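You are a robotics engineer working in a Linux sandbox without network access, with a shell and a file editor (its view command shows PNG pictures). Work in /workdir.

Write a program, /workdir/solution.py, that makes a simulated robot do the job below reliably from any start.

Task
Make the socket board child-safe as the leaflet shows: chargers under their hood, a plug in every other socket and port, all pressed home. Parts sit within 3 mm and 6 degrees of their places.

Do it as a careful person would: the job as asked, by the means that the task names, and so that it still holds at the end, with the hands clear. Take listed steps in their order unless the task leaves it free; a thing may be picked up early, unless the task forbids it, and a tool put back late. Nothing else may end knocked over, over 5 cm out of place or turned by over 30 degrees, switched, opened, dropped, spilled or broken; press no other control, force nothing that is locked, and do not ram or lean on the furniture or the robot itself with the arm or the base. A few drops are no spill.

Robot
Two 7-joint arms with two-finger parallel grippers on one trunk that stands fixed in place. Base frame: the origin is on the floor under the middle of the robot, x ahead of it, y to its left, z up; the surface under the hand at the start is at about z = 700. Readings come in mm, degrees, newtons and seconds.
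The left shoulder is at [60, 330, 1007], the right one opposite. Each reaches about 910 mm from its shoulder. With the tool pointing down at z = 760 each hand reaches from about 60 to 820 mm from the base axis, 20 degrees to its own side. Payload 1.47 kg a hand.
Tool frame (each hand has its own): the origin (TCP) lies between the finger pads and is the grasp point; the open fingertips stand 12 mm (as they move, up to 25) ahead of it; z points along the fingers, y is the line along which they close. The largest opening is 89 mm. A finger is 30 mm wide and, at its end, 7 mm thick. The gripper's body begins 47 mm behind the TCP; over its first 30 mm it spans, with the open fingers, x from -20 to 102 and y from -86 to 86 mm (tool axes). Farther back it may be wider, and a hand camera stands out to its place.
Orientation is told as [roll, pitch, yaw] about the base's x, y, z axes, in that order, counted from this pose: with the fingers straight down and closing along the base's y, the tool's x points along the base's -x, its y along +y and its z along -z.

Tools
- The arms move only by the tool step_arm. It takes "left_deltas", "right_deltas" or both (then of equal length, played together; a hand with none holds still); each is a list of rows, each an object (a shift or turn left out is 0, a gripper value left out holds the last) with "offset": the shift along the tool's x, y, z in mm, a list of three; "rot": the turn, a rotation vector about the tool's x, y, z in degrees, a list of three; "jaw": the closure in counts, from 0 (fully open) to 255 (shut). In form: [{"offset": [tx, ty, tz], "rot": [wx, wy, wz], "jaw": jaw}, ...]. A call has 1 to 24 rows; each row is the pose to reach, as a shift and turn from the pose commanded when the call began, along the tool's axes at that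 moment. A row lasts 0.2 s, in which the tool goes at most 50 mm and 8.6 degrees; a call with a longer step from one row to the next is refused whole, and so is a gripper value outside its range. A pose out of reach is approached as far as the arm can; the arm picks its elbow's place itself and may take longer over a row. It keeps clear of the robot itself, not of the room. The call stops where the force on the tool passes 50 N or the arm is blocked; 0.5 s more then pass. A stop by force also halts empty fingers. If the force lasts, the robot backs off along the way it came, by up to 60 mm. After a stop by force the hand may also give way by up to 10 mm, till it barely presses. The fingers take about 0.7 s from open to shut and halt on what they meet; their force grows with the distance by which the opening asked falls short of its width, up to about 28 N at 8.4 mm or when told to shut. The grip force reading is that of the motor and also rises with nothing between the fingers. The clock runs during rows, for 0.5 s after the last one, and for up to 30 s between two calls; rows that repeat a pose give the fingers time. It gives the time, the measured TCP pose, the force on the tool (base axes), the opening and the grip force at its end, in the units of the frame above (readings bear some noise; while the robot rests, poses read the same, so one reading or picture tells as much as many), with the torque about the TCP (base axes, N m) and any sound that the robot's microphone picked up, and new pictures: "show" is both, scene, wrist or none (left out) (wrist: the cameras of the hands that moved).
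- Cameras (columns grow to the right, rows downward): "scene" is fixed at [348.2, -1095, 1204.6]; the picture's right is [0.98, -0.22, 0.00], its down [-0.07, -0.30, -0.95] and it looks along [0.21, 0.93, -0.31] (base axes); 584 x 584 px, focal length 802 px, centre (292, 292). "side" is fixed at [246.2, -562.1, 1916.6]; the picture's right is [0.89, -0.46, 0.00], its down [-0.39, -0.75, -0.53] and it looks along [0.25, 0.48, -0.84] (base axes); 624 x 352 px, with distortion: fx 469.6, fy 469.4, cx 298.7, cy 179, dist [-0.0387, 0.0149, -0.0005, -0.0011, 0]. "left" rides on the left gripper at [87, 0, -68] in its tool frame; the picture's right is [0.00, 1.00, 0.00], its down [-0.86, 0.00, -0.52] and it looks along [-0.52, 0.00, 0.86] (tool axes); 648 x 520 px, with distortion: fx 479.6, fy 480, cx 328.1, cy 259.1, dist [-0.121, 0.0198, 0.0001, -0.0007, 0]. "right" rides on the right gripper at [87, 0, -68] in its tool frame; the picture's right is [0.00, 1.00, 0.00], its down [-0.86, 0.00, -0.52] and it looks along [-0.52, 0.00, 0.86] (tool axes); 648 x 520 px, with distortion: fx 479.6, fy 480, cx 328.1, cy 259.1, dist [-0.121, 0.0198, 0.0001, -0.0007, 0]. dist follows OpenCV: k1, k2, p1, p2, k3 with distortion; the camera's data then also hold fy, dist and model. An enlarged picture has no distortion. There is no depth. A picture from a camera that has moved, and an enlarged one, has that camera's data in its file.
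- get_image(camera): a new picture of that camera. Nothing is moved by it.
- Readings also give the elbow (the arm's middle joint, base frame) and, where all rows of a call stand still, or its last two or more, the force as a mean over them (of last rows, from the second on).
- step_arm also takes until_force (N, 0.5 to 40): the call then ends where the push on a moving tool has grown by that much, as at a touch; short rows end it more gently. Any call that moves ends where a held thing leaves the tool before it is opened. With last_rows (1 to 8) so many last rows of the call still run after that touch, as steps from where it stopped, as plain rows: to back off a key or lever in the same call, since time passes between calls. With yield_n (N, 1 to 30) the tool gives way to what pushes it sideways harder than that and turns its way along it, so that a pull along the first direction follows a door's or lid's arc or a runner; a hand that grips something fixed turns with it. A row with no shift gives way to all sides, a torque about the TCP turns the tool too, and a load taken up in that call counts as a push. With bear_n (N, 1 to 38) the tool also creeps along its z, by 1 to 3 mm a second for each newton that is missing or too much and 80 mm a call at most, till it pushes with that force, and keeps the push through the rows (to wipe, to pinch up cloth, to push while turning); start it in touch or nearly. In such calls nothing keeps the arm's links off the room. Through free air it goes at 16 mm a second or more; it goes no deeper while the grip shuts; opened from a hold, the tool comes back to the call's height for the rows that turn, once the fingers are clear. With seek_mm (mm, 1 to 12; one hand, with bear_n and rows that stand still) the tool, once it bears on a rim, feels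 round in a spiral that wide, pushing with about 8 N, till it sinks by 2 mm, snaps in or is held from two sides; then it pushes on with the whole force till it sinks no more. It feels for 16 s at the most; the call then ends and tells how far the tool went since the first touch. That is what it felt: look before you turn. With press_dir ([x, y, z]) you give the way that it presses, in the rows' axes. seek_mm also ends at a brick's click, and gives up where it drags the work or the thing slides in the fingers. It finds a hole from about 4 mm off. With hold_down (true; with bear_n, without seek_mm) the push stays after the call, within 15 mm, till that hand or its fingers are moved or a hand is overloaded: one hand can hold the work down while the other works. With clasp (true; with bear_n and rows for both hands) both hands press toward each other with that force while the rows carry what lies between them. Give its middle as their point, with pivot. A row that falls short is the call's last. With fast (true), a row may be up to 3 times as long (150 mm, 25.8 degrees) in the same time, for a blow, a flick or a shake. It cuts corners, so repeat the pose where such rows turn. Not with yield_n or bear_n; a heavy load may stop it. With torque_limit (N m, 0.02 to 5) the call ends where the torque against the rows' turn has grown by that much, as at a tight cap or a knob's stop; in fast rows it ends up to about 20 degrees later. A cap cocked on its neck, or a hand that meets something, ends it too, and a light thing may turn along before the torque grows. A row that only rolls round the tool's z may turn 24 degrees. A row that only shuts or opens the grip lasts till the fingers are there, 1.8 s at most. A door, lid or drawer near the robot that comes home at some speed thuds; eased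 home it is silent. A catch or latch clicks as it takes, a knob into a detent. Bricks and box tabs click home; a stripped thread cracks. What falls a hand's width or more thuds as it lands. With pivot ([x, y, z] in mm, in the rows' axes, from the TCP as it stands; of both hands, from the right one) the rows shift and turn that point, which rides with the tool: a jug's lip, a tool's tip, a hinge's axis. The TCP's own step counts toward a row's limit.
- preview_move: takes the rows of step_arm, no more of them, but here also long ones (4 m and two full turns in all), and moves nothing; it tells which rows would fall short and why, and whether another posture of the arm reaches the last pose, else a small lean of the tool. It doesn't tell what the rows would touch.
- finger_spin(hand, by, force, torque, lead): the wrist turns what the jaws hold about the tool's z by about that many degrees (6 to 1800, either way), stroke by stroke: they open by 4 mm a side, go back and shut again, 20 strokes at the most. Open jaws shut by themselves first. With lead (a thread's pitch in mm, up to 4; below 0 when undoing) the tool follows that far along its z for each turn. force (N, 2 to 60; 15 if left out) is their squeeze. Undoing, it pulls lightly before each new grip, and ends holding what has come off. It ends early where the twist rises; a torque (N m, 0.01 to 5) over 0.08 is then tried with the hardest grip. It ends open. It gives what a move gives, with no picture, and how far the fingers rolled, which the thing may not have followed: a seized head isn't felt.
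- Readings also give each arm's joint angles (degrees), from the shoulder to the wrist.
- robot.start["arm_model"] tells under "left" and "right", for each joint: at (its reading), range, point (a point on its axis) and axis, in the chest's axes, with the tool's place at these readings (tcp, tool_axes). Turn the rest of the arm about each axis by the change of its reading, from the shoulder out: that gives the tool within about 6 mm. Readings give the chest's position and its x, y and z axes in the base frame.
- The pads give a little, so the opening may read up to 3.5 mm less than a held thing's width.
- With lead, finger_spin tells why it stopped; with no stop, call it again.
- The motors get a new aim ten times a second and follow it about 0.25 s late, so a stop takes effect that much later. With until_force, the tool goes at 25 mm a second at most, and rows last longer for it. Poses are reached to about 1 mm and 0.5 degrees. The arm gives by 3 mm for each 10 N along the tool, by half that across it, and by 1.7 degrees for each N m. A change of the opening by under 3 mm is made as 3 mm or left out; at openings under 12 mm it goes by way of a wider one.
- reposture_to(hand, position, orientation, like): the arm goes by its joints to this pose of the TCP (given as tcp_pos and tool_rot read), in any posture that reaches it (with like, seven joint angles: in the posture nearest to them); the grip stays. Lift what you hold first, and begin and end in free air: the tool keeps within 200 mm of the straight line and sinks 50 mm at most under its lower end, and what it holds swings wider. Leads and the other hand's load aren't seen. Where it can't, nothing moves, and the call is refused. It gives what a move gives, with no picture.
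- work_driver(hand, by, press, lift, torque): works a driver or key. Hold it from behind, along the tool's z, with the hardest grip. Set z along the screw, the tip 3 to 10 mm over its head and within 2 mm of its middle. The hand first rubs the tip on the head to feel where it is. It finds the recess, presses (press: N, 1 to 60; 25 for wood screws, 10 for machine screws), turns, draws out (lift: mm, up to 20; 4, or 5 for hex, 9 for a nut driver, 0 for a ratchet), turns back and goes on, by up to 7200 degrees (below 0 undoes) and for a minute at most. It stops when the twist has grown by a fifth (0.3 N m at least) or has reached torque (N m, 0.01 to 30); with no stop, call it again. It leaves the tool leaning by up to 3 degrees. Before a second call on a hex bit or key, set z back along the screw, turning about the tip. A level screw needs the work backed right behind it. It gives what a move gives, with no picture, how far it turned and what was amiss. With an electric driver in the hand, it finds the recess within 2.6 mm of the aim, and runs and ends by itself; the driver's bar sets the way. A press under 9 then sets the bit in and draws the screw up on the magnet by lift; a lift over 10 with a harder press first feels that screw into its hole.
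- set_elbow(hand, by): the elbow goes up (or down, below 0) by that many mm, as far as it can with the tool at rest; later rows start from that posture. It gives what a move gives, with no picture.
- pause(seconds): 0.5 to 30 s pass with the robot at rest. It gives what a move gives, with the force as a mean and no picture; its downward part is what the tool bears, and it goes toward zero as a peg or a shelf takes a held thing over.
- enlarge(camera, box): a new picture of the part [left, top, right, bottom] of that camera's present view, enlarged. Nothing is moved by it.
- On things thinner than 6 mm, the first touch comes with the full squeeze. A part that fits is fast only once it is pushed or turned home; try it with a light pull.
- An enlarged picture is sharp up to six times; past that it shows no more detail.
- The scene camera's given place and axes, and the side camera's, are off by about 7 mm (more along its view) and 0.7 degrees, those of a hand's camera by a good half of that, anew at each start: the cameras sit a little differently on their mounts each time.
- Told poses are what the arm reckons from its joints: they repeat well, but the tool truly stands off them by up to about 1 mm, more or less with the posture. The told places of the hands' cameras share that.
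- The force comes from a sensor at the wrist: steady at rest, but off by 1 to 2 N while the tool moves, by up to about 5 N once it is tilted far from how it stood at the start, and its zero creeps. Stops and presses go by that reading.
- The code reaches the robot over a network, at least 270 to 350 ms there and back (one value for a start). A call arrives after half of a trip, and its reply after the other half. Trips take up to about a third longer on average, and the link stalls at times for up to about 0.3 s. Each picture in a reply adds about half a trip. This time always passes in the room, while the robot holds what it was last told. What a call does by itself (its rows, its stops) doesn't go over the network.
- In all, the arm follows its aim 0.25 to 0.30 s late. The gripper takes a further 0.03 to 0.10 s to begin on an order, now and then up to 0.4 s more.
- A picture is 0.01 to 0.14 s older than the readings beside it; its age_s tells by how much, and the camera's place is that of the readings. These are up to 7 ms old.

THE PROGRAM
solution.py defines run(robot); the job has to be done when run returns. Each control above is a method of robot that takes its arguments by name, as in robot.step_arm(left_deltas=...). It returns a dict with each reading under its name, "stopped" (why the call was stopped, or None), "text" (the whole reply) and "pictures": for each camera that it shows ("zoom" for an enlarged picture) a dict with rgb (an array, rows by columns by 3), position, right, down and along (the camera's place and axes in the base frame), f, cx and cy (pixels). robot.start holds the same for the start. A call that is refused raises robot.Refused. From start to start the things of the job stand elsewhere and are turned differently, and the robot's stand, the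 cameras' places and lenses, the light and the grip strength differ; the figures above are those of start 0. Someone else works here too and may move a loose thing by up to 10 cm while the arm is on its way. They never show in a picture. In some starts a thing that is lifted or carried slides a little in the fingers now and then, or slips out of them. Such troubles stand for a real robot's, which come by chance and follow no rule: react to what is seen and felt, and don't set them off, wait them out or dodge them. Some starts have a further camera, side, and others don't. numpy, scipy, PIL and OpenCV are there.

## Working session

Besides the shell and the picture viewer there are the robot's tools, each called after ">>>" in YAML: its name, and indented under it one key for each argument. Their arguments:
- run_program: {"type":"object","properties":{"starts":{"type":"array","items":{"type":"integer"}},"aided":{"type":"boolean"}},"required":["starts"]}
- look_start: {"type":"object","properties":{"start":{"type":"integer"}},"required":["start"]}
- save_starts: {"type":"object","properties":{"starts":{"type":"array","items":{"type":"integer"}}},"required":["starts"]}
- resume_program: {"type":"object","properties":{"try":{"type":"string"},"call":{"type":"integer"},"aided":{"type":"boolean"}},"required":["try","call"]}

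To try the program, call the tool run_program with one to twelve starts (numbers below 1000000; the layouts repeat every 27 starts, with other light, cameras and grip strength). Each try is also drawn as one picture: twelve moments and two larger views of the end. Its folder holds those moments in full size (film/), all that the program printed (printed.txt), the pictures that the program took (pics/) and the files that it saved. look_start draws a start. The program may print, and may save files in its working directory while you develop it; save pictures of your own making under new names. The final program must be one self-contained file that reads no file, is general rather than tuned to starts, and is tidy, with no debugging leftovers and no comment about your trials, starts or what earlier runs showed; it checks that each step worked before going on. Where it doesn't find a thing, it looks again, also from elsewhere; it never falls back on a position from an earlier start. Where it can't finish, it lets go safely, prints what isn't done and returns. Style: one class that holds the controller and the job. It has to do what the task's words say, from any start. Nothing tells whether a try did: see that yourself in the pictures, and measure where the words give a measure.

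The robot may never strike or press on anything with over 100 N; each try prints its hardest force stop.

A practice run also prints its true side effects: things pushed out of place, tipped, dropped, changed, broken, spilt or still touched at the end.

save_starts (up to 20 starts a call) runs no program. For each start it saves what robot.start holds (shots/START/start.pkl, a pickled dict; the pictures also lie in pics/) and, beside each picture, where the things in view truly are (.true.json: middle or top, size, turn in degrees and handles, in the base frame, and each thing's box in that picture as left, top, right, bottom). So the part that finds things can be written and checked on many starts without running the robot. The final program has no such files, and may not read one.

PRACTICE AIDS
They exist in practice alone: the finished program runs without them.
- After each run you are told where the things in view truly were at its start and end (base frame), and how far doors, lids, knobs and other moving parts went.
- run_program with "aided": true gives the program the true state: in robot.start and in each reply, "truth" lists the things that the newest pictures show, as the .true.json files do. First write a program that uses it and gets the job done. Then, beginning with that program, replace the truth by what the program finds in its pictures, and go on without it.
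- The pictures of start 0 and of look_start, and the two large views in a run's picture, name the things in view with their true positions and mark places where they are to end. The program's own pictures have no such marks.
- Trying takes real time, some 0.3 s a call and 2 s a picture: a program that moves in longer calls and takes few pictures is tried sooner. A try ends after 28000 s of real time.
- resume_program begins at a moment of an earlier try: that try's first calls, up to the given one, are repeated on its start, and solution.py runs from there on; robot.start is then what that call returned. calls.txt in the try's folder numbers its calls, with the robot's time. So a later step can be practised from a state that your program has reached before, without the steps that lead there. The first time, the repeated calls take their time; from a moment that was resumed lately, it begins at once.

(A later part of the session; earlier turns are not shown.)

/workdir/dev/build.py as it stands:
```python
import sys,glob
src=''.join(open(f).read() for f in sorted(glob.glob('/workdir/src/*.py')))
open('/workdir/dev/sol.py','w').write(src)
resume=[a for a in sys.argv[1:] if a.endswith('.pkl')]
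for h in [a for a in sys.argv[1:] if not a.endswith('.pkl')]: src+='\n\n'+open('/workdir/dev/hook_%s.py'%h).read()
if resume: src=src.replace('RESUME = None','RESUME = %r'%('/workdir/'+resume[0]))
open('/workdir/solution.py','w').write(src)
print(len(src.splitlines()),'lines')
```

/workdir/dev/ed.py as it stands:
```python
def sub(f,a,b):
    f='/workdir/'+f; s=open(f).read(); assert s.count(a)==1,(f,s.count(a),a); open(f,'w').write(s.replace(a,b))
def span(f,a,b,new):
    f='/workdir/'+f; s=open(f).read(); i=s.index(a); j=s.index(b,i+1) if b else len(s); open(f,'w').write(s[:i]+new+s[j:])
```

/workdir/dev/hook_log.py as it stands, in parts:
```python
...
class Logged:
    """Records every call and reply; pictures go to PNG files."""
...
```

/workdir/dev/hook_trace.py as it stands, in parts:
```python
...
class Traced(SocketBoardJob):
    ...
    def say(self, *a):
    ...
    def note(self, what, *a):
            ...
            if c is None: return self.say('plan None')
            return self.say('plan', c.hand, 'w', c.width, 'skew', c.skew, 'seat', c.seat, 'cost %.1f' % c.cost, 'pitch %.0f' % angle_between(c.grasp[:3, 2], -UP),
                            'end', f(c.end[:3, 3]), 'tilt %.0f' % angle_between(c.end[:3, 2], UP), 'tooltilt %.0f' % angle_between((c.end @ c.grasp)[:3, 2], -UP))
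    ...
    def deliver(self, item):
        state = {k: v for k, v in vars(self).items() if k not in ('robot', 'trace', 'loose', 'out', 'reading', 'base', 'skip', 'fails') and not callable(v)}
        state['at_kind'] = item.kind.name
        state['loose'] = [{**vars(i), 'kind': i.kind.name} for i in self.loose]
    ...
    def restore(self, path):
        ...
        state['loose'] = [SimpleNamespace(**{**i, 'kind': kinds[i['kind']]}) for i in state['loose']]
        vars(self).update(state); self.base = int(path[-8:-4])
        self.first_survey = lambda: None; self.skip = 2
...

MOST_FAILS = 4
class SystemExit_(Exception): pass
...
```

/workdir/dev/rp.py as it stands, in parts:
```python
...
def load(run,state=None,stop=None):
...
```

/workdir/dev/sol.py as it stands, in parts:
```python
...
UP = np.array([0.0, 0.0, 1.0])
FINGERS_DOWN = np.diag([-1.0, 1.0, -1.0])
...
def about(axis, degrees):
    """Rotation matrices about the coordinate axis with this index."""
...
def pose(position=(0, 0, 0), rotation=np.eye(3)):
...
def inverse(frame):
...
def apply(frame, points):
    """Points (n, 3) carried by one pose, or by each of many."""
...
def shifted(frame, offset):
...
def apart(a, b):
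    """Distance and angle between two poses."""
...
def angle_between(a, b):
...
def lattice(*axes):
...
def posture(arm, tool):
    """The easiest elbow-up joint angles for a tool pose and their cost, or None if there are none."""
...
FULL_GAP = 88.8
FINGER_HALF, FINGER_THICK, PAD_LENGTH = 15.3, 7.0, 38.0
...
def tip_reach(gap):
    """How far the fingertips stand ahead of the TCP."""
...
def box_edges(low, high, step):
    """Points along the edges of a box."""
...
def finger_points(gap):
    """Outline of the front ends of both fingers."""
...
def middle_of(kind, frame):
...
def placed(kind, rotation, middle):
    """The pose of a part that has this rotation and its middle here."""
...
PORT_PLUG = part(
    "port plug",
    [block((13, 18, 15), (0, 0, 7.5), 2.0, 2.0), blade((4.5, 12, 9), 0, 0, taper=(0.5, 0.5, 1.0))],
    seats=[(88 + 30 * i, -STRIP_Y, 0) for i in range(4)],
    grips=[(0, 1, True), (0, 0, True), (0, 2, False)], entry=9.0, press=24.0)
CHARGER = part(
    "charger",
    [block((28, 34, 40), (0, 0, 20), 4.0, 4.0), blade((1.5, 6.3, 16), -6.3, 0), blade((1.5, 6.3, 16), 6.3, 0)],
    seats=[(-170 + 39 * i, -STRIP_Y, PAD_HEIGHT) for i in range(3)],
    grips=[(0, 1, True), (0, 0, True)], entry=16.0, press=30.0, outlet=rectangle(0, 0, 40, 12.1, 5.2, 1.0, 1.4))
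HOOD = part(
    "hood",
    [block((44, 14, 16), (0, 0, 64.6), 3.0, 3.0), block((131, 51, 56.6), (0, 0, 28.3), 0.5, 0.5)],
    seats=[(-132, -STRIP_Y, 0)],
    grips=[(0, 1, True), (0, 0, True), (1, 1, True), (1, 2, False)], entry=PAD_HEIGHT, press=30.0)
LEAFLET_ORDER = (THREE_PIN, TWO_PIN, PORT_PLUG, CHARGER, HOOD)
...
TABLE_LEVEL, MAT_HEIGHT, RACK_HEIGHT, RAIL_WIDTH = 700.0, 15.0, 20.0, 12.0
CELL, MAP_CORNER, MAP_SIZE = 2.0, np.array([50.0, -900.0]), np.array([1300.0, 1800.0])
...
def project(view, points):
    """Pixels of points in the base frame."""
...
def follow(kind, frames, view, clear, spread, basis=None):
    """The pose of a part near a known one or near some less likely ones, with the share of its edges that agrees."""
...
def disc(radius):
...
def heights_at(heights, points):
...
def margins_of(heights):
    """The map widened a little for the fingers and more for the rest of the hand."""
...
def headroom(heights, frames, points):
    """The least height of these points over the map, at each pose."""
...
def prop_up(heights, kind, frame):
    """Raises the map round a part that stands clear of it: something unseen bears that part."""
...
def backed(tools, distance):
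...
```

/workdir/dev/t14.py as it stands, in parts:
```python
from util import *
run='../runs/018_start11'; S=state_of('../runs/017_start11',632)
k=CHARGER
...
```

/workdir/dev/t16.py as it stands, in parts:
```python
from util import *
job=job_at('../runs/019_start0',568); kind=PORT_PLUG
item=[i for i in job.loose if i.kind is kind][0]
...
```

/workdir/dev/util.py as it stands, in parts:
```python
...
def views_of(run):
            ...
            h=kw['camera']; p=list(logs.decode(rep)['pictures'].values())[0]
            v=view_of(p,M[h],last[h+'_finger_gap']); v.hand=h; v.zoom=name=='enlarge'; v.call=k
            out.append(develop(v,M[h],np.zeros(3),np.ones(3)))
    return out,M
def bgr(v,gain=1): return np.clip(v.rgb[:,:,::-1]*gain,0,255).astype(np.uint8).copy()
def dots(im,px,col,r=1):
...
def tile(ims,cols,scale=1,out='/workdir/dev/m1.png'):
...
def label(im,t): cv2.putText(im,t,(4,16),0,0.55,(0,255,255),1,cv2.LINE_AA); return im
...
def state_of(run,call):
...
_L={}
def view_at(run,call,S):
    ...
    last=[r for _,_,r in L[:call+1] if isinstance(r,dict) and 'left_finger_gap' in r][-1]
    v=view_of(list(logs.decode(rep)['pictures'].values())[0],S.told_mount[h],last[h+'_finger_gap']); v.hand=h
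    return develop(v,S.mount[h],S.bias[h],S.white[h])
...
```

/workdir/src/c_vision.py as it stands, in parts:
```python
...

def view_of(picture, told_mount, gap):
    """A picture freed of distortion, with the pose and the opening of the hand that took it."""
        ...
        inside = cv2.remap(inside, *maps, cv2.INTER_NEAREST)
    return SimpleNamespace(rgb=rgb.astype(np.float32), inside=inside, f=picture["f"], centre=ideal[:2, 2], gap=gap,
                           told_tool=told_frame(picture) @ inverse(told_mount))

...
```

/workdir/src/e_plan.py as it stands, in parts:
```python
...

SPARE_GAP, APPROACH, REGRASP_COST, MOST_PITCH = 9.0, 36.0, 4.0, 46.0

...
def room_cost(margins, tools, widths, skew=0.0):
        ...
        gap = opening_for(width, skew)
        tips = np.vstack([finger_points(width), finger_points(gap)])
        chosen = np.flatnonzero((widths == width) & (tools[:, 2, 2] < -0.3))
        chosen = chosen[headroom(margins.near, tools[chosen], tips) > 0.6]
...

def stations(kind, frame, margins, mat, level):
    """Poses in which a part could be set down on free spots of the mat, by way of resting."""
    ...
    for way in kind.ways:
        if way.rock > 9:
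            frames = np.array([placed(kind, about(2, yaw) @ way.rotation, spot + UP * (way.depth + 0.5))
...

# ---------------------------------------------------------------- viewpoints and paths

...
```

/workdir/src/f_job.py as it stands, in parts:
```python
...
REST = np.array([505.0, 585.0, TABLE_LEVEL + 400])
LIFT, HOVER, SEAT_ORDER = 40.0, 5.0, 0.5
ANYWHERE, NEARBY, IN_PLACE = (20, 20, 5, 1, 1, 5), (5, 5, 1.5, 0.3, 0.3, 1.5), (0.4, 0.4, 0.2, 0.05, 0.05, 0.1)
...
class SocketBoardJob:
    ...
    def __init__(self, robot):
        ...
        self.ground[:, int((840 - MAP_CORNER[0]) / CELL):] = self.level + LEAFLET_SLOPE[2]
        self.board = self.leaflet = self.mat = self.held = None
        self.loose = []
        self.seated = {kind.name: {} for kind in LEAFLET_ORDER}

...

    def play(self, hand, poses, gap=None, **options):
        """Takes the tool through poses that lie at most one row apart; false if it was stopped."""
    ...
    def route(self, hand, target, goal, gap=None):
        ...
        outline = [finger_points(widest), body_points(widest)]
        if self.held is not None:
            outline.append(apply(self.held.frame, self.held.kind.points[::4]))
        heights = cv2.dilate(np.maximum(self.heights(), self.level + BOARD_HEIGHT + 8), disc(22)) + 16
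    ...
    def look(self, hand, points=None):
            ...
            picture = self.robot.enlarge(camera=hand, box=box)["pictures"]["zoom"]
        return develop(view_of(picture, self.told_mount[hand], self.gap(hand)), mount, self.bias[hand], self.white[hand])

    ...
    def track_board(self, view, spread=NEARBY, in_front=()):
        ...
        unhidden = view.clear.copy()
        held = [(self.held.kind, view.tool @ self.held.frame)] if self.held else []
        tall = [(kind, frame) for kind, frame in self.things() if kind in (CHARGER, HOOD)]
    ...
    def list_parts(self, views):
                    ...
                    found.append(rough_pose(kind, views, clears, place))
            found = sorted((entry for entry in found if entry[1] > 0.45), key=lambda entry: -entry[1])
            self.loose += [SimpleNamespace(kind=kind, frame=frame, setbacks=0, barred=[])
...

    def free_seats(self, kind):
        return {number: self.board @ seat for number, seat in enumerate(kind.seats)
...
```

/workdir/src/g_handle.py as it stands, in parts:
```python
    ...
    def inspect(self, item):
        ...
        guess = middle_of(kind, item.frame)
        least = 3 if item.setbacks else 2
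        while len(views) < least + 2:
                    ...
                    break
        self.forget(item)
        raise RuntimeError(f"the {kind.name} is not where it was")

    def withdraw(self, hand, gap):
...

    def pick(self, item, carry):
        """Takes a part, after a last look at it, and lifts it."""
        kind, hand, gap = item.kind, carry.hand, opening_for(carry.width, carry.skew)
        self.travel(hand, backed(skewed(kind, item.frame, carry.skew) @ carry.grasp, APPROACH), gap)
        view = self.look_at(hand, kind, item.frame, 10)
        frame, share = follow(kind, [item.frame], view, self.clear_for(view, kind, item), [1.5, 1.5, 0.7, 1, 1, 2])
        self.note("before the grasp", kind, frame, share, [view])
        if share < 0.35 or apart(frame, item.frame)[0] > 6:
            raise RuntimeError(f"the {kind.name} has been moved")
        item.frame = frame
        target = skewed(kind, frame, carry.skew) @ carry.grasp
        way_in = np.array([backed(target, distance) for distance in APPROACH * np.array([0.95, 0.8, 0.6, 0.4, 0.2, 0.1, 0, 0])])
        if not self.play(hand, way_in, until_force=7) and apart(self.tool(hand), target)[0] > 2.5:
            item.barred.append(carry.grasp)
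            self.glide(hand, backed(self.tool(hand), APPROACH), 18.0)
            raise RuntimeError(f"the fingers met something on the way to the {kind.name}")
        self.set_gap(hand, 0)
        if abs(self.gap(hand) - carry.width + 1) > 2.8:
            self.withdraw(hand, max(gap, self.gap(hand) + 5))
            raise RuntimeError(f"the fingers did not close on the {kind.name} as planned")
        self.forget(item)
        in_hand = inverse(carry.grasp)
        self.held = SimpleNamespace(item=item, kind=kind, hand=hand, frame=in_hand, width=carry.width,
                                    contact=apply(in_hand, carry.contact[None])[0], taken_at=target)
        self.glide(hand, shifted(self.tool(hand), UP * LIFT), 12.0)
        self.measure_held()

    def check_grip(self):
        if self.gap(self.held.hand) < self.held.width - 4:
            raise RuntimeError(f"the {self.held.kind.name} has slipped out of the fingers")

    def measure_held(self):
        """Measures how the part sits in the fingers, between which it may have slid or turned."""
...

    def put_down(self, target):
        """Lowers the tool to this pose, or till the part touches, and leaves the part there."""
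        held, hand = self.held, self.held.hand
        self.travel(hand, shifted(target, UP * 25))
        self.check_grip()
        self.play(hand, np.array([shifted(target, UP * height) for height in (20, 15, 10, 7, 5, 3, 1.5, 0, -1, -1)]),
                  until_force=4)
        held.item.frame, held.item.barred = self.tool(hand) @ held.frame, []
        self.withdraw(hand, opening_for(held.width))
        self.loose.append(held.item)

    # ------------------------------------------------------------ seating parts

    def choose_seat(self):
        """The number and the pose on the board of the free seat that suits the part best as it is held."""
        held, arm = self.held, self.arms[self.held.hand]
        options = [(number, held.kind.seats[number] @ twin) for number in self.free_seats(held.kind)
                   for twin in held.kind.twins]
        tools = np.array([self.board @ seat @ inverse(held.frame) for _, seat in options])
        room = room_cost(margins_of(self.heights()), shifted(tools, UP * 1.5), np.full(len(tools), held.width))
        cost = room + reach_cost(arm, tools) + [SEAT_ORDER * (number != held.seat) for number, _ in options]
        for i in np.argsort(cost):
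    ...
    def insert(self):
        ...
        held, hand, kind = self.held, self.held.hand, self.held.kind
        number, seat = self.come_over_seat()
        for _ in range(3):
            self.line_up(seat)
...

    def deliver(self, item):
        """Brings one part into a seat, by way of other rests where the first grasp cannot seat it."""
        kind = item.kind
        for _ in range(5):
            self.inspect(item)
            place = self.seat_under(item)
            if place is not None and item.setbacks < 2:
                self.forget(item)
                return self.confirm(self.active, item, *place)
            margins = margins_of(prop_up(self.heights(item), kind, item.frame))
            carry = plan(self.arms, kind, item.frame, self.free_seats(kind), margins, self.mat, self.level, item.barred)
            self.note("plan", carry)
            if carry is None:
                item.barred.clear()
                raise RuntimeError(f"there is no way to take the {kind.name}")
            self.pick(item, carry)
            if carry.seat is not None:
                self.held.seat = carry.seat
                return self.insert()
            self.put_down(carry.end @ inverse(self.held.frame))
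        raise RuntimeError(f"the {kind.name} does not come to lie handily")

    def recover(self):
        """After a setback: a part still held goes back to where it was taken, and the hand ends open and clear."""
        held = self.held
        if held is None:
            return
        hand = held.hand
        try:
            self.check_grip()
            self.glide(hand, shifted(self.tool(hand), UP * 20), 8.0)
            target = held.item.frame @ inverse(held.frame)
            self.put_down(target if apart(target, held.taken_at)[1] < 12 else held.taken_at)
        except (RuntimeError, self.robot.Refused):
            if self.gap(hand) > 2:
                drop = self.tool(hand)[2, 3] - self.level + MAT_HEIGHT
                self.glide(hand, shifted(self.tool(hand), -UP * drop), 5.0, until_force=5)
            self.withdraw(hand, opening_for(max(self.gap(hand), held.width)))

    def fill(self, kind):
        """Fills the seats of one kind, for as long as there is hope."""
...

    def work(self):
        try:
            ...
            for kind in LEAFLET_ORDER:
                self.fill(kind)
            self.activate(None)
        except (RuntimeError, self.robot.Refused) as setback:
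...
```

```bash
cd /workdir/dev; python - <<'E'
from ed import *
sub('src/f_job.py','''held = [(self.held.kind, view.tool @ self.held.frame)] if self.held else []''','''held = [(self.held.kind, view.tool @ self.held.frame)] if self.holds(view.hand) else []''')
sub('src/f_job.py','''        if self.held is not None:
            outline''','''        if self.holds(hand):
            outline''')
sub('src/f_job.py','''    def play(self''','''    def holds(self, hand):
        return self.held is not None and self.held.hand == hand

    def play(self''')
sub('src/f_job.py','''        return develop(view_of(picture, self.told_mount[hand], self.gap(hand)), mount, self.bias[hand], self.white[hand])''','''        view = view_of(picture, hand, self.told_mount[hand], self.gap(hand))
        return develop(view, mount, self.bias[hand], self.white[hand])''')
sub('src/c_vision.py','def view_of(picture, told_mount, gap):','def view_of(picture, hand, told_mount, gap):')
sub('src/c_vision.py','''centre=ideal[:2, 2], gap=gap,
                           told_tool''','''centre=ideal[:2, 2],
                           hand=hand, gap=gap, told_tool''')
sub('dev/util.py','view_of(p,M[h]','view_of(p,h,M[h]')
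sub('dev/util.py',"values())[0],S.told_mount[h]","values())[0],h,S.told_mount[h]")
sub('src/e_plan.py','way.rock > 9','way.rock > 6')
E
python build.py log trace
cat > t20.py <<'E'
# plans for parts lying in all ways at random places
from util import *
rng=np.random.default_rng(int(sys.argv[1])); N=int(sys.argv[2])
worlds=[('../runs/019_start0',49),('../runs/019_start3',52),('../runs/017_start11',100)]
def world(kind):
    job=job_at(*worlds[rng.integers(len(worlds))]); i=LEAFLET_ORDER.index(kind)
    job.loose=[x for x in job.loose if LEAFLET_ORDER.index(x.kind)>i]
    job.seated={k.name:({n:s for n,s in enumerate(k.seats)} if j<=i else {}) for j,k in enumerate(LEAFLET_ORDER)}
    del job.seated[kind.name][rng.integers(len(kind.seats))]
    return job
for kind in LEAFLET_ORDER:
  if len(sys.argv)>3 and kind.name[:2] not in sys.argv[3:]: continue
  for w in kind.ways:
    if w.rock<9: continue
    res=[]; t=time.time()
    for n in range(N):
        job=world(kind); H=job.heights(); hm=cv2.dilate(H,disc(kind.radius+25))
        while True:
            p=np.array([rng.uniform(500,830),rng.uniform(-350,450),0]); z=heights_at(H,p)
            if heights_at(hm,p)<z+1 and z<job.level+1: break
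        f=placed(kind,about(2,rng.uniform(0,360))@w.rotation,p+UP*(z+w.depth)); s=''
        for step in range(5):
            c=plan(job.arms,kind,f,job.free_seats(kind),margins_of(H),job.mat,job.level,[])
            if c is None: s+='X'; break
            s+='%s%d'%('>' if step else '',c.width) +('' if c.seat is not None else '(%d)'%angle_between(c.end[:3,2],UP))
            if c.seat is not None: s+=':p%d,c%.0f'%(angle_between(c.grasp[:3,2],-UP),c.cost); break
            f=c.end
        res.append(s)
    print(kind.name[:5],np.round(w.rotation[2],1),'%.0fs'%(time.time()-t),'  '.join(res),flush=True)
E
timeout 550 python t20.py 1 4
```

```text
2005 lines
three [ 0.   0.7 -0.7] 17s 36(61)>36(0)>12:p7,c1  36(61)>24:p30,c7  36(61)>24:p30,c5  36(61)>12:p0,c3
three [-0.  -0.7 -0.7] 19s 36(131)>36(61)>24:p7,c3  36(61)>36(0)>12:p7,c1  36(61)>24:p22,c4  36(61)>24:p7,c3
three [-0.  0. -1.] 26s 36(114)>36(61)>12:p7,c3  36(114)>12(44)>12:p15,c4  36(114)>36(61)>12:p7,c2  36(114)>36(61)>12:p7,c3
three [ 0.9  0.  -0.4] 16s 36(61)>12:p0,c3  36(61)>12:p15,c3  36(114)>36(61)>12:p7,c3  36(61)>12:p7,c4
three [-0.9  0.  -0.4] 25s 36(61)>12:p7,c2  36(61)>12:p7,c5  36(61)>12(0)>12:p37,c6  36(114)>12(44)>12(0)>12:p22,c3
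three [-0.   0.9  0.5] 3s 12:p15,c4  24:p22,c4  24(0)>12:p22,c3  24:p15,c4
three [ 0.9 -0.   0.5] 9s 12:p7,c3  36(61)>12:p15,c3  12(0)>12:p0,c1  12(44)>12:p7,c2
three [-0.9  0.   0.5] 12s 12(0)>12:p0,c1  12(0)>12:p22,c3  12:p15,c3  12(44)>12:p7,c2
three [-0.  -0.9  0.5] 6s 36(0)>12:p22,c3  24:p15,c4  24:p15,c4  24:p15,c4
three [0. 0. 1.] 1s 24:p30,c5  12:p0,c1  12:p15,c2  12:p7,c2
two-p [ 0.   0.9 -0.4] 14s 30(179)>22(111)>22(63)>12:p7,c4  X  X  30(179)>22(111)>22(63)>12:p15,c3
two-p [ 0.  -0.9 -0.4] 22s 30(179)>22(111)>22(63)>12:p7,c3  X  30(179)>22(111)>22(63)>12:p15,c4  30(179)>22(111)>22(63)>12:p15,c4
two-p [-0.  0. -1.] 15s 22(111)>22(63)>12:p15,c5  22(111)>22(63)>12:p0,c4  22(111)>22(63)>12:p7,c3  22(111)>22(63)>12:p15,c4
two-p [ 0.9  0.  -0.4] 11s 22(63)>12:p15,c4  22(63)>12:p30,c5  22(63)>12:p15,c4  22(111)>22(63)>12:p7,c3
two-p [-0.9  0.  -0.4] 8s 22(63)>12:p7,c3  22(63)>12:p0,c4  22(63)>12:p7,c3  22(63)>12:p22,c4
port  [ 1. -0.  0.] 16s 18(89)>18(0)>18:p0,c2  18(89)>18(0)>18:p0,c2  18(89)>18(0)>18:p0,c2  18(89)>18(0)>18:p7,c2
port  [-1.  0.  0.] 12s 18(0)>18:p0,c2  18(89)>18(0)>18:p7,c2  18(89)>18(0)>18:p15,c3  18(89)>18(0)>18:p0,c2
port  [-0.  0. -1.] 5s X  X  X  X
port  [0. 1. 0.] 12s 13(89)>13(0)>18:p0,c2  13(89)>13(0)>18:p22,c4  13(89)>13(0)>18:p22,c4  13(0)>18:p0,c2
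port  [-0. -1.  0.] 11s 13(89)>13(0)>18:p0,c2  13(0)>18:p0,c2  13(0)>18:p7,c3  13(0)>18:p0,c2
charg [ 1. -0.  0.] 5s X  34:p37,c6  X  X
charg [-1.  0.  0.] 4s X  X  34:p37,c6  X
charg [0. 1. 0.] 26s 28(179)>34(89)>34:p30,c8  X  28(89)>28(179)>34(89)>34:p30,c5  28(179)>34(89)>34:p30,c4
charg [-0. -1.  0.] 6s X  X  X  X
charg [-0.  0. -1.] 12s X  34(89)>34:p30,c8  X  34(89)>34:p45,c7
hood [0. 1. 0.] 8s 44:p45,c9  56(89)>14:p22,c4  56(89)>14:p22,c4  56(89)>14:p22,c4
hood [ 0. -1.  0.] 7s 44(0)>14:p22,c2  44(0)>14:p22,c2  44:p22,c9  44:p37,c8
hood [0. 0. 1.] 4s 14:p22,c7  51:p0,c1  51:p15,c2  14:p22,c2
hood [1. 0. 0.] 8s 14:p22,c9  14:p22,c7  14:p22,c8  51(89)>14:p30,c5
hood [-1.  0.  0.] 5s 14:p30,c6  51(89)>14:p22,c5  14:p37,c8  56(89)>14:p30,c7
```

```bash
cd /workdir/dev; python - <<'E'
from ed import *
sub('src/e_plan.py','SPARE_GAP, APPROACH, REGRASP_COST, MOST_PITCH = 9.0, 36.0, 4.0, 46.0','SPARE_GAP, APPROACH, DROP, REGRASP_COST, MOST_PITCH = 9.0, 36.0, 6.0, 4.0, 46.0')
span('src/e_plan.py','def stations(','# ---------------------------------------------------------------- viewpoints','''def outline_of(kind, step):
    return np.vstack([apply(piece.frame, box_edges(-piece.half, piece.half, step)) for piece in kind.pieces])


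def free_spots(kind, frame, margins, mat, level):
    """Roomy places on the mat for a part, far apart, and the mask of where it may lie."""
    free = np.uint8(mat & (margins.bare < level + 1))
    room = cv2.distanceTransform(free, cv2.DIST_L2, 3) * CELL
    grid = lattice(np.arange(450, 830, 20), np.arange(-560, 561, 20), [level])
    home = middle_of(kind, frame) * [1, 1, 0] + UP * level
    worth = (np.minimum(heights_at(room, grid), kind.radius + 60) - 0.1 * abs(grid[:, 0] - 620)
             - 0.05 * np.linalg.norm(grid - home, axis=1))
    spots = [home] if heights_at(room, home) > 0.6 * kind.radius + 14 else []
    for spot in grid[np.argsort(-worth)]:
        if len(spots) < 6 and heights_at(room, spot) > 0.6 * kind.radius + 14 and all(
                np.linalg.norm(spot - other) > 100 for other in spots):
            spots.append(spot)
    return spots, cv2.erode(free, disc(10))


def stations(kind, spots, safe):
    """For each way of resting, the poses in which a part could be set down on these spots."""
    for way in kind.ways:
        frames = np.array([placed(kind, about(2, yaw) @ way.rotation, spot + UP * (way.depth + 0.5))
                           for spot in spots for yaw in range(0, 360, 30)]).reshape(-1, 4, 4)
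        frames = frames[heights_at(safe, apply(frames, outline_of(kind, 10.0))).all(-1)]
        if len(frames):
            yield way, frames


def tried_before(tools, tried):
    """A surcharge on the tool poses that are like those that have led to a setback."""
    return sum(6.0 * ((angle_between(tools[:, :3, 2], other[:3, 2]) < 10)
                      & (angle_between(tools[:, :3, 1], other[:3, 1]) < 10)) for other in tried)


def plan(arms, kind, frame, seats, margins, mat, level, tried):
    """The next carry that brings a part into a seat, or to a rest from which a new grasp leads on; or None.

    seats maps their numbers to their poses; the far ones go first. A skewed grasp turns the part about the
    vertical as the fingers shut.
    """
    grasps = grasps_of(kind.name)

    def hold_costs(frames, room):
        cost = np.full((len(frames), len(arms), len(room)), np.inf, np.float32)
        chosen = np.flatnonzero(np.isfinite(room))
        for i, arm in enumerate(arms.values()):
            cost[:, i, chosen] = reach_cost(arm, frames[:, None] @ grasps.tool[chosen]) + room[chosen]
        return cost

    def pick_costs(skew):
        start = skewed(kind, frame, skew)
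        room = room_cost(margins, start @ grasps.tool, grasps.width, skew) + tried_before(start @ grasps.tool, tried)
        return hold_costs(start[None], room + grasps.cost + (2 + abs(skew) / 10 if skew else 0))[0]

    def station_costs(frames, rock, around):
        """The costs of leaving the part there, if need be from a little higher, and of taking it again."""
        room = room_cost(around, frames[0] @ grasps.tool, grasps.width)
        raised = room_cost(around, shifted(frames[0], UP * DROP) @ grasps.tool, grasps.width) if rock > 15 else np.inf
        return hold_costs(frames, np.minimum(room, raised + 2) + 12 / rock), hold_costs(frames, room)

    def choose(skews):
        picks, unchecked = np.array([pick_costs(skew) for skew in skews]), set(range(len(numbers), len(ends)))
        for _ in range(120):
            values = np.where(np.arange(len(ends)) < len(numbers), 0, np.inf).astype(np.float32)
            for _ in range(4 * len(takes[:1])):
                onward = (puts + values[:, None, None]).min(0) + np.float32(grasps.cost + REGRASP_COST)
                values[len(numbers):] = (takes + onward).min((1, 2))
            total = puts + values[:, None, None] + picks.min(0)
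            end, side, grasp = np.unravel_index(np.argmin(total), total.shape)
            if not np.isfinite(total[end, side, grasp]):
                return None
            hand, skew, tool = list(arms)[side], np.argmin(picks[:, side, grasp]), grasps.tool[grasp]
            alike = angle_between(np.swapaxes(grasps.tool[:, :3, :3], 1, 2), tool[:3, :3].T).max(1) < 1
            if end in unchecked:
                unchecked.remove(end)
                rest = end - len(numbers)
                puts[end:end + 1], takes[rest:rest + 1] = station_costs(ends[end:end + 1], rocks[rest], margins)
            elif not within_reach(arms[hand], skewed(kind, frame, skews[skew]) @ tool, 40):
                picks[skew, side, alike] = np.inf
            elif not within_reach(arms[hand], ends[end] @ tool, 40):
                puts[end, side, alike] = np.inf
            else:
                seated = end < len(numbers)
                drop = 0 if seated or np.isfinite(takes[end - len(numbers), side, grasp]) else DROP
                return SimpleNamespace(hand=hand, grasp=tool, contact=grasps.contact[grasp], width=grasps.width[grasp],
                                       skew=skews[skew], end=shifted(ends[end], UP * drop), rough=False,
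                                       seat=numbers[end] if seated else None, cost=total[end, side, grasp])
        return None

    numbers = [number for number in seats for _ in kind.twins]
    ends = np.array([seat @ twin for seat in seats.values() for twin in kind.twins])
    nearness = 0.015 * (ends[:, 0, 3].max() - ends[:, 0, 3])
    puts = np.concatenate([hold_costs(end[None], room_cost(margins, end @ grasps.tool, grasps.width) + grasps.press + near)
                           for end, near in zip(ends, nearness)])
    takes, rocks = puts[:0], []
    direct = choose([0])
    if direct is not None and direct.cost < 9:
        return direct
    flat = margins_of(np.full((8, 8), level, np.float32))
    for way, frames in stations(kind, *free_spots(kind, frame, margins, mat, level)):
        ends, puts, takes = map(np.concatenate, zip((ends, puts, takes), (frames, *station_costs(frames, way.rock, flat))))
        rocks += [way.rock] * len(frames)
    return choose([0, -10, 10, -20, 20, -30, 30]) or direct


def rough_pinches(kind, frame, margins, tried):
    """Costs, tool poses and widths of pinches that fit round a part in a tight spot, however it lies."""
    points, middle = apply(frame, outline_of(kind, 2.0)), middle_of(kind, frame)
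    lean, aside = lattice([0, -15, 15, -30, 30, -45, 45], np.arange(-15, 16, 2.5)).T
    for heading in range(0, 360, 5):
        level = pose(middle, about(2, heading) @ FINGERS_DOWN)
        across = apply(inverse(level), points)[:, 1]
        width = float(np.ceil(np.ptp(across)))
        if width > FULL_GAP - SPARE_GAP:
            continue
        tools = level @ pose(np.column_stack([aside, np.full(len(aside), (across.max() + across.min()) / 2), 0 * aside]),
                             about(1, lean)) @ pose([0, 0, -tip_reach(width)])
        tips = np.vstack([finger_points(gap) for gap in (width, opening_for(width))])
        sink = np.minimum(headroom(margins.near, tools, tips) - 1, middle[2] - points[:, 2].min())
        tools = shifted(tools, -np.outer(sink, UP))
        held = apply(inverse(tools), points)
        covered = (abs(held[..., 0]) < FINGER_HALF - 1) & (held[..., 2] < tip_reach(width) - 1)
        squareness = abs(level[:3, 1] @ frame[:3, :3]).max()
        cost = (room_cost(margins, tools, np.full(len(tools), width)) + 0.5 / (covered.mean(1) + 1e-3)
                + 8 * (1 - squareness) + tried_before(tools, tried))
        yield from ((cost[i], tools[i], width) for i in np.flatnonzero(cost < 30))


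def plan_clearing(arms, kind, frame, margins, mat, level, tried):
    """A rough carry that takes a part out of a tight spot and leaves it in the open; or None."""
    pinches = [(cost + reach_cost(arm, tool), hand, tool, width)
               for cost, tool, width in rough_pinches(kind, frame, margins, tried) for hand, arm in arms.items()]
    spots = [spot for spot in free_spots(kind, frame, margins, mat, level)[0]
             if np.linalg.norm((spot - middle_of(kind, frame))[:2]) > 30]
    for cost, hand, tool, width in sorted((pinch for pinch in pinches if pinch[0] < 30), key=lambda pinch: pinch[0])[:200]:
        grasp = inverse(frame) @ tool
        lowest = min(apply(frame, kind.points)[:, 2].min(), apply(tool, finger_points(width))[:, 2].min())
        for spot in spots if within_reach(arms[hand], tool, 40) else ():
            end = placed(kind, frame[:3, :3], spot + UP * (middle_of(kind, frame)[2] - lowest + 1))
            if np.isfinite(room_cost(margins, (end @ grasp)[None], np.array([width]))[0]) and within_reach(
                    arms[hand], end @ grasp, 40):
                return SimpleNamespace(hand=hand, grasp=grasp, contact=kind.middle, width=width, skew=0, end=end,
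                                       rough=True, seat=None, cost=cost)
    return None


''')
sub('src/e_plan.py','''        tips = np.vstack([finger_points(width), finger_points(gap)])
''','''        tips = np.vstack([finger_points(width), finger_points(gap)])
''')
E
python build.py log trace
python - <<'E'
from ed import *
sub('dev/t20.py',"if c is None: s+='X'; break","if c is None: s+='X'; break\n            if c.seat is None: c.end=shifted(c.end,UP*(job.level+0.5-apply(c.end,kind.points)[:,2].min()))")
E
timeout 570 python t20.py 1 3 tw po ch
```

```text
2065 lines
two-p [ 0.   0.9 -0.4] 39s 30(111)>30(179)>22(111)>22(63)>12:p7,c4  30(111)>30(179)>22(111)>22(63)>12:p7,c4  30(179)>22(111)>22(63)>12:p7,c4
two-p [ 0.  -0.9 -0.4] 28s 30(179)>22(111)>22(63)>12:p7,c3  30(179)>22(111)>22(63)>12:p7,c3  30(179)>22(111)>22(63)>12:p0,c3
two-p [-0.  0. -1.] 16s 22(111)>22(63)>12:p15,c4  22(111)>22(63)>12:p7,c4  22(111)>22(63)>12:p0,c4
two-p [ 0.9  0.  -0.4] 8s 22(63)>12:p7,c3  22(63)>12:p22,c4  22(63)>12:p7,c4
two-p [-0.9  0.  -0.4] 9s 22(63)>12:p15,c3  22(63)>12:p7,c3  22(63)>12:p15,c3
port  [ 1. -0.  0.] 12s 18(89)>18(0)>18:p0,c2  18(0)>18:p0,c2  18(89)>18(0)>18:p0,c2
port  [-1.  0.  0.] 10s 18(0)>18:p0,c2  18(0)>18:p0,c2  18(89)>18(0)>18:p0,c2
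port  [-0.  0. -1.] 17s 13(89)>13(0)>18:p0,c2  13(89)>13(0)>18:p0,c2  13(89)>13(0)>18:p7,c2
port  [0. 1. 0.] 11s 13(0)>18:p7,c2  13(0)>18:p0,c2  13(89)>13(0)>18:p7,c2
port  [-0. -1.  0.] 19s 13(89)>13(0)>18:p0,c2  13(89)>13(0)>18:p0,c2  13(89)>13(0)>18:p0,c2
charg [ 1. -0.  0.] 19s 34(89)>34(0)>34:p30,c5  34(0)>34:p22,c2  34(0)>34:p30,c4
charg [-1.  0.  0.] 12s 34(0)>34:p30,c4  34:p45,c8  34(0)>34:p0,c1
charg [0. 1. 0.] 18s 28(0)>34:p0,c1  28(0)>34:p15,c1  28(89)>28(0)>34:p15,c1
charg [-0. -1.  0.] 22s 28(89)>28(0)>34:p0,c1  28(89)>28(0)>34:p15,c3  28(0)>34:p0,c0
charg [-0.  0. -1.] 26s 34(89)>34:p37,c6  28(179)>34(89)>34:p30,c6  34(89)>34:p22,c5
```

```bash
cd /workdir/dev; python - <<'E'
from ed import *
sub('src/f_job.py','''self.board = self.leaflet = self.mat = self.held = None
        self.loose = []
''','''self.board = self.leaflet = self.mat = self.held = self.attempt = None
        self.loose, self.setbacks = [], []
        self.astray = False
''')
sub('src/f_job.py','LIFT, HOVER, SEAT_ORDER = 40.0, 5.0, 0.5','LIFT, HOVER = 40.0, 5.0')
sub('src/f_job.py','''        self.loose = []
        for kind in (THREE''','''        self.loose, self.astray = [], False
        for kind in (THREE''')
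span('src/f_job.py','            found = sorted((entry for','    def free_seats','''            found = [(SimpleNamespace(kind=kind, frame=frame), contrast) for frame, contrast in found if contrast > 0.45]
            found.sort(key=lambda entry: 0.15 * len(self.setbacks_of(entry[0])) - entry[1])
            self.loose += [item for item, _ in found[:len(self.free_seats(kind))]]

    def setbacks_of(self, item):
        """The attempts that failed on a part where it lies now."""
        return [attempt for attempt in self.setbacks if attempt.kind is item.kind
                and np.linalg.norm(attempt.place - middle_of(item.kind, item.frame)) < 12]

''')
sub('src/g_handle.py','least = 3 if item.setbacks else 2','least = 3 if self.setbacks_of(item) else 2')
sub('src/g_handle.py','''        self.forget(item)
        raise RuntimeError(f"the {kind.name} is not where it was")''','''        self.forget(item)
        self.astray = True
        raise RuntimeError(f"the {kind.name} is not where it was")''')
span('src/g_handle.py','    def pick(','    def check_grip','''    def pick(self, item, carry):
        """Takes a part, after a last look at it, and lifts it."""
        kind, hand, gap = item.kind, carry.hand, opening_for(carry.width, carry.skew)
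        self.attempt.tool = skewed(kind, item.frame, carry.skew) @ carry.grasp
        self.travel(hand, backed(self.attempt.tool, APPROACH), gap)
        view = self.look_at(hand, kind, item.frame, 10)
        frame, share = follow(kind, [item.frame], view, self.clear_for(view, kind, item), [1.5, 1.5, 0.7, 1, 1, 2])
        self.note("before the grasp", kind, frame, share, [view])
        if share < (0.2 if carry.rough else 0.35) or apart(frame, item.frame)[0] > 6:
            raise RuntimeError(f"the {kind.name} is not seen where it was")
        item.frame = frame if share > 0.35 else item.frame
        target = skewed(kind, item.frame, carry.skew) @ carry.grasp
        way_in = np.array([backed(target, share * APPROACH) for share in (0.95, 0.8, 0.6, 0.4, 0.2, 0.1, 0, 0)])
        if not self.play(hand, way_in, until_force=7) and apart(self.tool(hand), target)[0] > 2.5:
            self.glide(hand, backed(self.tool(hand), APPROACH), 18.0)
            raise RuntimeError(f"the fingers met something on the way to the {kind.name}")
        self.set_gap(hand, 0)
        width = max(self.gap(hand) + 1, 6.0) if carry.rough else carry.width
        if abs(self.gap(hand) + 1 - width) > 2.8:
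            self.withdraw(hand, max(gap, self.gap(hand) + 5))
            raise RuntimeError(f"the fingers did not close on the {kind.name} as planned")
        self.forget(item)
        in_hand = inverse(carry.grasp)
        self.held = SimpleNamespace(item=item, kind=kind, hand=hand, frame=in_hand, width=width, seat=carry.seat,
                                    contact=apply(in_hand, carry.contact[None])[0], taken_at=target, rough=carry.rough)
        self.glide(hand, shifted(self.tool(hand), UP * LIFT), 12.0)

''')
span('src/g_handle.py','    def check_grip','    def measure_held','''    def check_grip(self):
        if self.gap(self.held.hand) < (3 if self.held.rough else self.held.width - 4):
            raise RuntimeError(f"the {self.held.kind.name} has slipped out of the fingers")

''')
span('src/g_handle.py','    def put_down','    # ------------------------------------------------------------ seating','''    def put_down(self, target):
        """Lowers the tool to this pose, or till it feels a touch, and leaves the part there."""
        held, hand = self.held, self.held.hand
        self.check_grip()
        self.play(hand, np.array([shifted(target, UP * height) for height in (20, 15, 10, 7, 5, 3, 1.5, 0, -1, -1)]),
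                  until_force=4)
        held.item.frame = self.tool(hand) @ held.frame
        self.withdraw(hand, opening_for(held.width + 6 * held.rough))
        self.loose.append(held.item)

    def carry_to(self, end):
        """Leaves the held part in this pose."""
        held = self.held
        for _ in range(1 if held.rough else 2):
            if not held.rough:
                self.measure_held()
            self.travel(held.hand, shifted(end @ inverse(held.frame), UP * 22))
        self.put_down(end @ inverse(held.frame))

''')
sub('src/g_handle.py','[SEAT_ORDER * (number != held.seat) for number, _ in options]','[5 * (number != held.seat) for number, _ in options]')
sub('src/g_handle.py','''        number, seat = self.come_over_seat()
''','''        self.measure_held()
        number, seat = self.come_over_seat()
''')
span('src/g_handle.py','    def deliver(','    def work(','''    def deliver(self, item):
        """Brings one part into a seat, by way of other rests where the first grasp cannot seat it."""
        kind = item.kind
        for _ in range(8):
            self.attempt = SimpleNamespace(kind=kind, place=middle_of(kind, item.frame), tool=None)
            self.inspect(item)
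            setbacks, place = self.setbacks_of(item), self.seat_under(item)
            if place is not None and len(setbacks) < 2:
                self.forget(item)
                return self.confirm(self.active, item, *place)
            scene = (margins_of(prop_up(self.heights(item), kind, item.frame)), self.mat, self.level,
                     [attempt.tool for attempt in setbacks if attempt.tool is not None])
            carry = plan(self.arms, kind, item.frame, self.free_seats(kind), *scene)
            if carry is None or len(setbacks) > 2:
                carry = plan_clearing(self.arms, kind, item.frame, *scene) or carry
            self.note("plan", carry)
            if carry is None:
                raise RuntimeError(f"there is no way to take the {kind.name}")
            self.pick(item, carry)
            if carry.seat is not None:
                return self.insert()
            self.carry_to(carry.end)
        raise RuntimeError(f"the {kind.name} does not come to lie handily")

    def recover(self):
        """After a setback, a part still held goes back to where it was taken, and the hand ends open and clear."""
        held = self.held
        if held is None:
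            return
        hand = held.hand
        try:
            self.check_grip()
            self.glide(hand, shifted(self.tool(hand), UP * 20), 8.0)
            target = held.item.frame @ inverse(held.frame)
            target = target if apart(target, held.taken_at)[1] < 12 else held.taken_at
            self.travel(hand, shifted(target, UP * 22))
            self.put_down(target)
        except (RuntimeError, self.robot.Refused):
            self.astray = True
            if self.gap(hand) > 3:
                drop = self.tool(hand)[2, 3] - self.level + MAT_HEIGHT
                self.glide(hand, shifted(self.tool(hand), -UP * drop), 5.0, until_force=5)
            self.withdraw(hand, opening_for(max(self.gap(hand), held.width)))

    def fill(self, kind):
        """Fills the seats of one kind, for as long as there is hope."""
        setbacks = in_vain = 0
        while self.free_seats(kind) and setbacks < 14 and in_vain < 4:
            items = [item for item in self.loose if item.kind is kind]
            self.attempt = None
            try:
                if self.astray or not items:
                    self.survey(SURVEYS[in_vain % 2])
                    in_vain += 1
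                else:
                    in_vain = 0
                    self.deliver(min(items, key=lambda item: (len(self.setbacks_of(item)), item.frame[0, 3])))
            except (RuntimeError, self.robot.Refused) as setback:
                print(f"Setback: {setback}.")
                setbacks += 1
                self.setbacks += [self.attempt] if self.attempt else []
                self.recover()

''')
sub('src/g_handle.py','''                self.fill(kind)
''','''                if kind is not HOOD or not self.free_seats(CHARGER):
                    self.fill(kind)
''')
# hooks
sub('dev/hook_trace.py',"state['at_kind'] = item.kind.name","state['at_kind'] = item.kind.name; state['attempt'] = None; state['setbacks'] = [{**vars(i), 'kind': i.kind.name} for i in self.setbacks]")
sub('dev/hook_trace.py',"        vars(self).update(state);","        state['setbacks'] = [SimpleNamespace(**{**i, 'kind': kinds[i['kind']]}) for i in state.get('setbacks', [])]; self.astray = False; self.attempt = None\n        vars(self).update(state);")
sub('dev/hook_trace.py',"'skew', c.skew, 'seat', c.seat,","'skew', c.skew, 'seat', 'R' if c.rough else c.seat,")
sub('dev/hook_trace.py',"MOST_FAILS = 4","MOST_FAILS = 6")
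E
cat > hook_drop.py <<'E'
DROPS = {'two-pin plug': 3, 'port plug': 4, 'charger': 3, 'hood': 1, 'three-pin plug': 6}
SEED = 1
MOST_FAILS = 22


class Dropping(Traced):
    """Lets each part fall once, somewhere near the board."""
    def come_over_seat(self):
        kind, hand = self.held.kind, self.held.hand
        key = (kind.name, len(self.seated[kind.name])); done = globals().setdefault('DONE', set())
        if key not in done and key[1] < DROPS[kind.name]:
            done.add(key); rng = np.random.default_rng([SEED, len(done)])
            number, seat = self.choose_seat(); end = self.over_seat(seat, 60); goal = posture(self.arms[hand], end)
            route = self.route(hand, end, goal)
            near = np.flatnonzero(np.linalg.norm((route[:, :3, 3] - end[:3, 3])[:, :2], axis=1) < 130)
            i = rng.choice(near); self.play(hand, route[:i + 1]); self.say('FORCED DROP', np.round(self.tool(hand)[:3, 3]))
            self.set_gap(hand, self.gap(hand) + 12); self.set_gap(hand, 0); self.check_grip()
        return super().come_over_seat()


def run(robot):
    job = Dropping(Logged(robot))
    try: job.work()
    except SystemExit_: print('aborted')
    finally: print('time', job.reading['time_s'], 'calls', job.robot._n)
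E
python build.py log trace
cat > t21.py <<'E'
# clearing plans in tight spots
from util import *
job=job_at('../runs/019_start0',568); kind=PORT_PLUG; job.loose=[i for i in job.loose if i.kind is not kind]
H=job.heights(); m=margins_of(H)
for name,p in (('channel',(50,0,-20)),('channel',(-50,3,-20)),('wall',(60,-103,-41.5)),('rim',(60,-82,-20))):
  for yaw in (0,40,90):
    w=kind.ways[0]; f=job.board@placed(kind,about(2,yaw)@w.rotation,np.array(p)+UP*w.depth); t=time.time()
    c=plan(job.arms,kind,f,job.free_seats(kind),m,job.mat,job.level,[]); t1=time.time()
    r=plan_clearing(job.arms,kind,f,m,job.mat,job.level,[])
    print(name,yaw,c and '%.0f'%c.cost,'|',say_plan(kind,f,r),'%.1f %.1f'%(t1-t,time.time()-t1))
E
python t21.py
```

```text
2086 lines
channel 0 None | left w25 sk0 seat None cost 19.0 pitch 91 picktilt 30 endtilt 30 end [770.  400.  722.7] tilt 90 yaw 168 2.0 1.0
channel 40 None | None 1.4 1.0
channel 90 None | left w19 sk0 seat None cost 13.3 pitch 60 picktilt 30 endtilt 30 end [770.  400.  722.7] tilt 90 yaw 168 1.4 1.0
channel 0 None | None 1.4 1.0
channel 40 None | None 1.3 0.9
channel 90 None | None 1.3 0.9
wall 0 None | right w25 sk0 seat None cost 1.8 pitch 90 picktilt 0 endtilt 0 end [ 630.  -120.   722.7] tilt 90 yaw 168 1.4 1.1
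wall 40 None | right w29 sk0 seat None cost 3.3 pitch 90 picktilt 0 endtilt 0 end [ 630.  -120.   722.7] tilt 90 yaw 168 1.3 1.0
wall 90 15 | right w19 sk0 seat None cost 1.9 pitch 90 picktilt 0 endtilt 0 end [ 630.  -120.   722.7] tilt 90 yaw 168 1.7 1.1
rim 0 None | right w25 sk0 seat None cost 2.3 pitch 90 picktilt 0 endtilt 0 end [ 630.  -120.   722.7] tilt 90 yaw 168 1.3 1.1
rim 40 None | right w29 sk0 seat None cost 4.2 pitch 90 picktilt 0 endtilt 0 end [ 630.  -120.   722.7] tilt 90 yaw 168 1.2 1.1
rim 90 15 | right w19 sk0 seat None cost 3.4 pitch 90 picktilt 0 endtilt 0 end [ 630.  -120.   722.7] tilt 90 yaw 168 1.8 1.1
```

```bash
cd /workdir/dev; cat > t22.py <<'E'
from util import *
run='../runs/019_start3'; S=state_of(run,52); L=logs.load(run); import util; util._L[run]=L
calls=[c for c in range(10,52) if L[c][0]=='get_image']; print(calls); ims=[]
for c in [calls[i] for i in (3,4,5,6,10,11)]:
    v=view_at(run,c,S); im=bgr(v,1.9)
    for z,col in ((-30,(0,255,0)),):
        P=box_edges([-215,-90,z],[217,112,z],12); dots(im,project(v,apply(S.board,P)),col,0.8)
        for y in(-16,16): dots(im,project(v,apply(S.board,lattice(np.arange(-199,200,12),[y],[z]))),(0,255,255),0.8)
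    ims.append(label(im,str(c)))
tile(ims,3,0.8)
E
python t22.py
```

```text
[10, 13, 16, 19, 24, 27, 31, 34, 37, 40, 43, 48]
```

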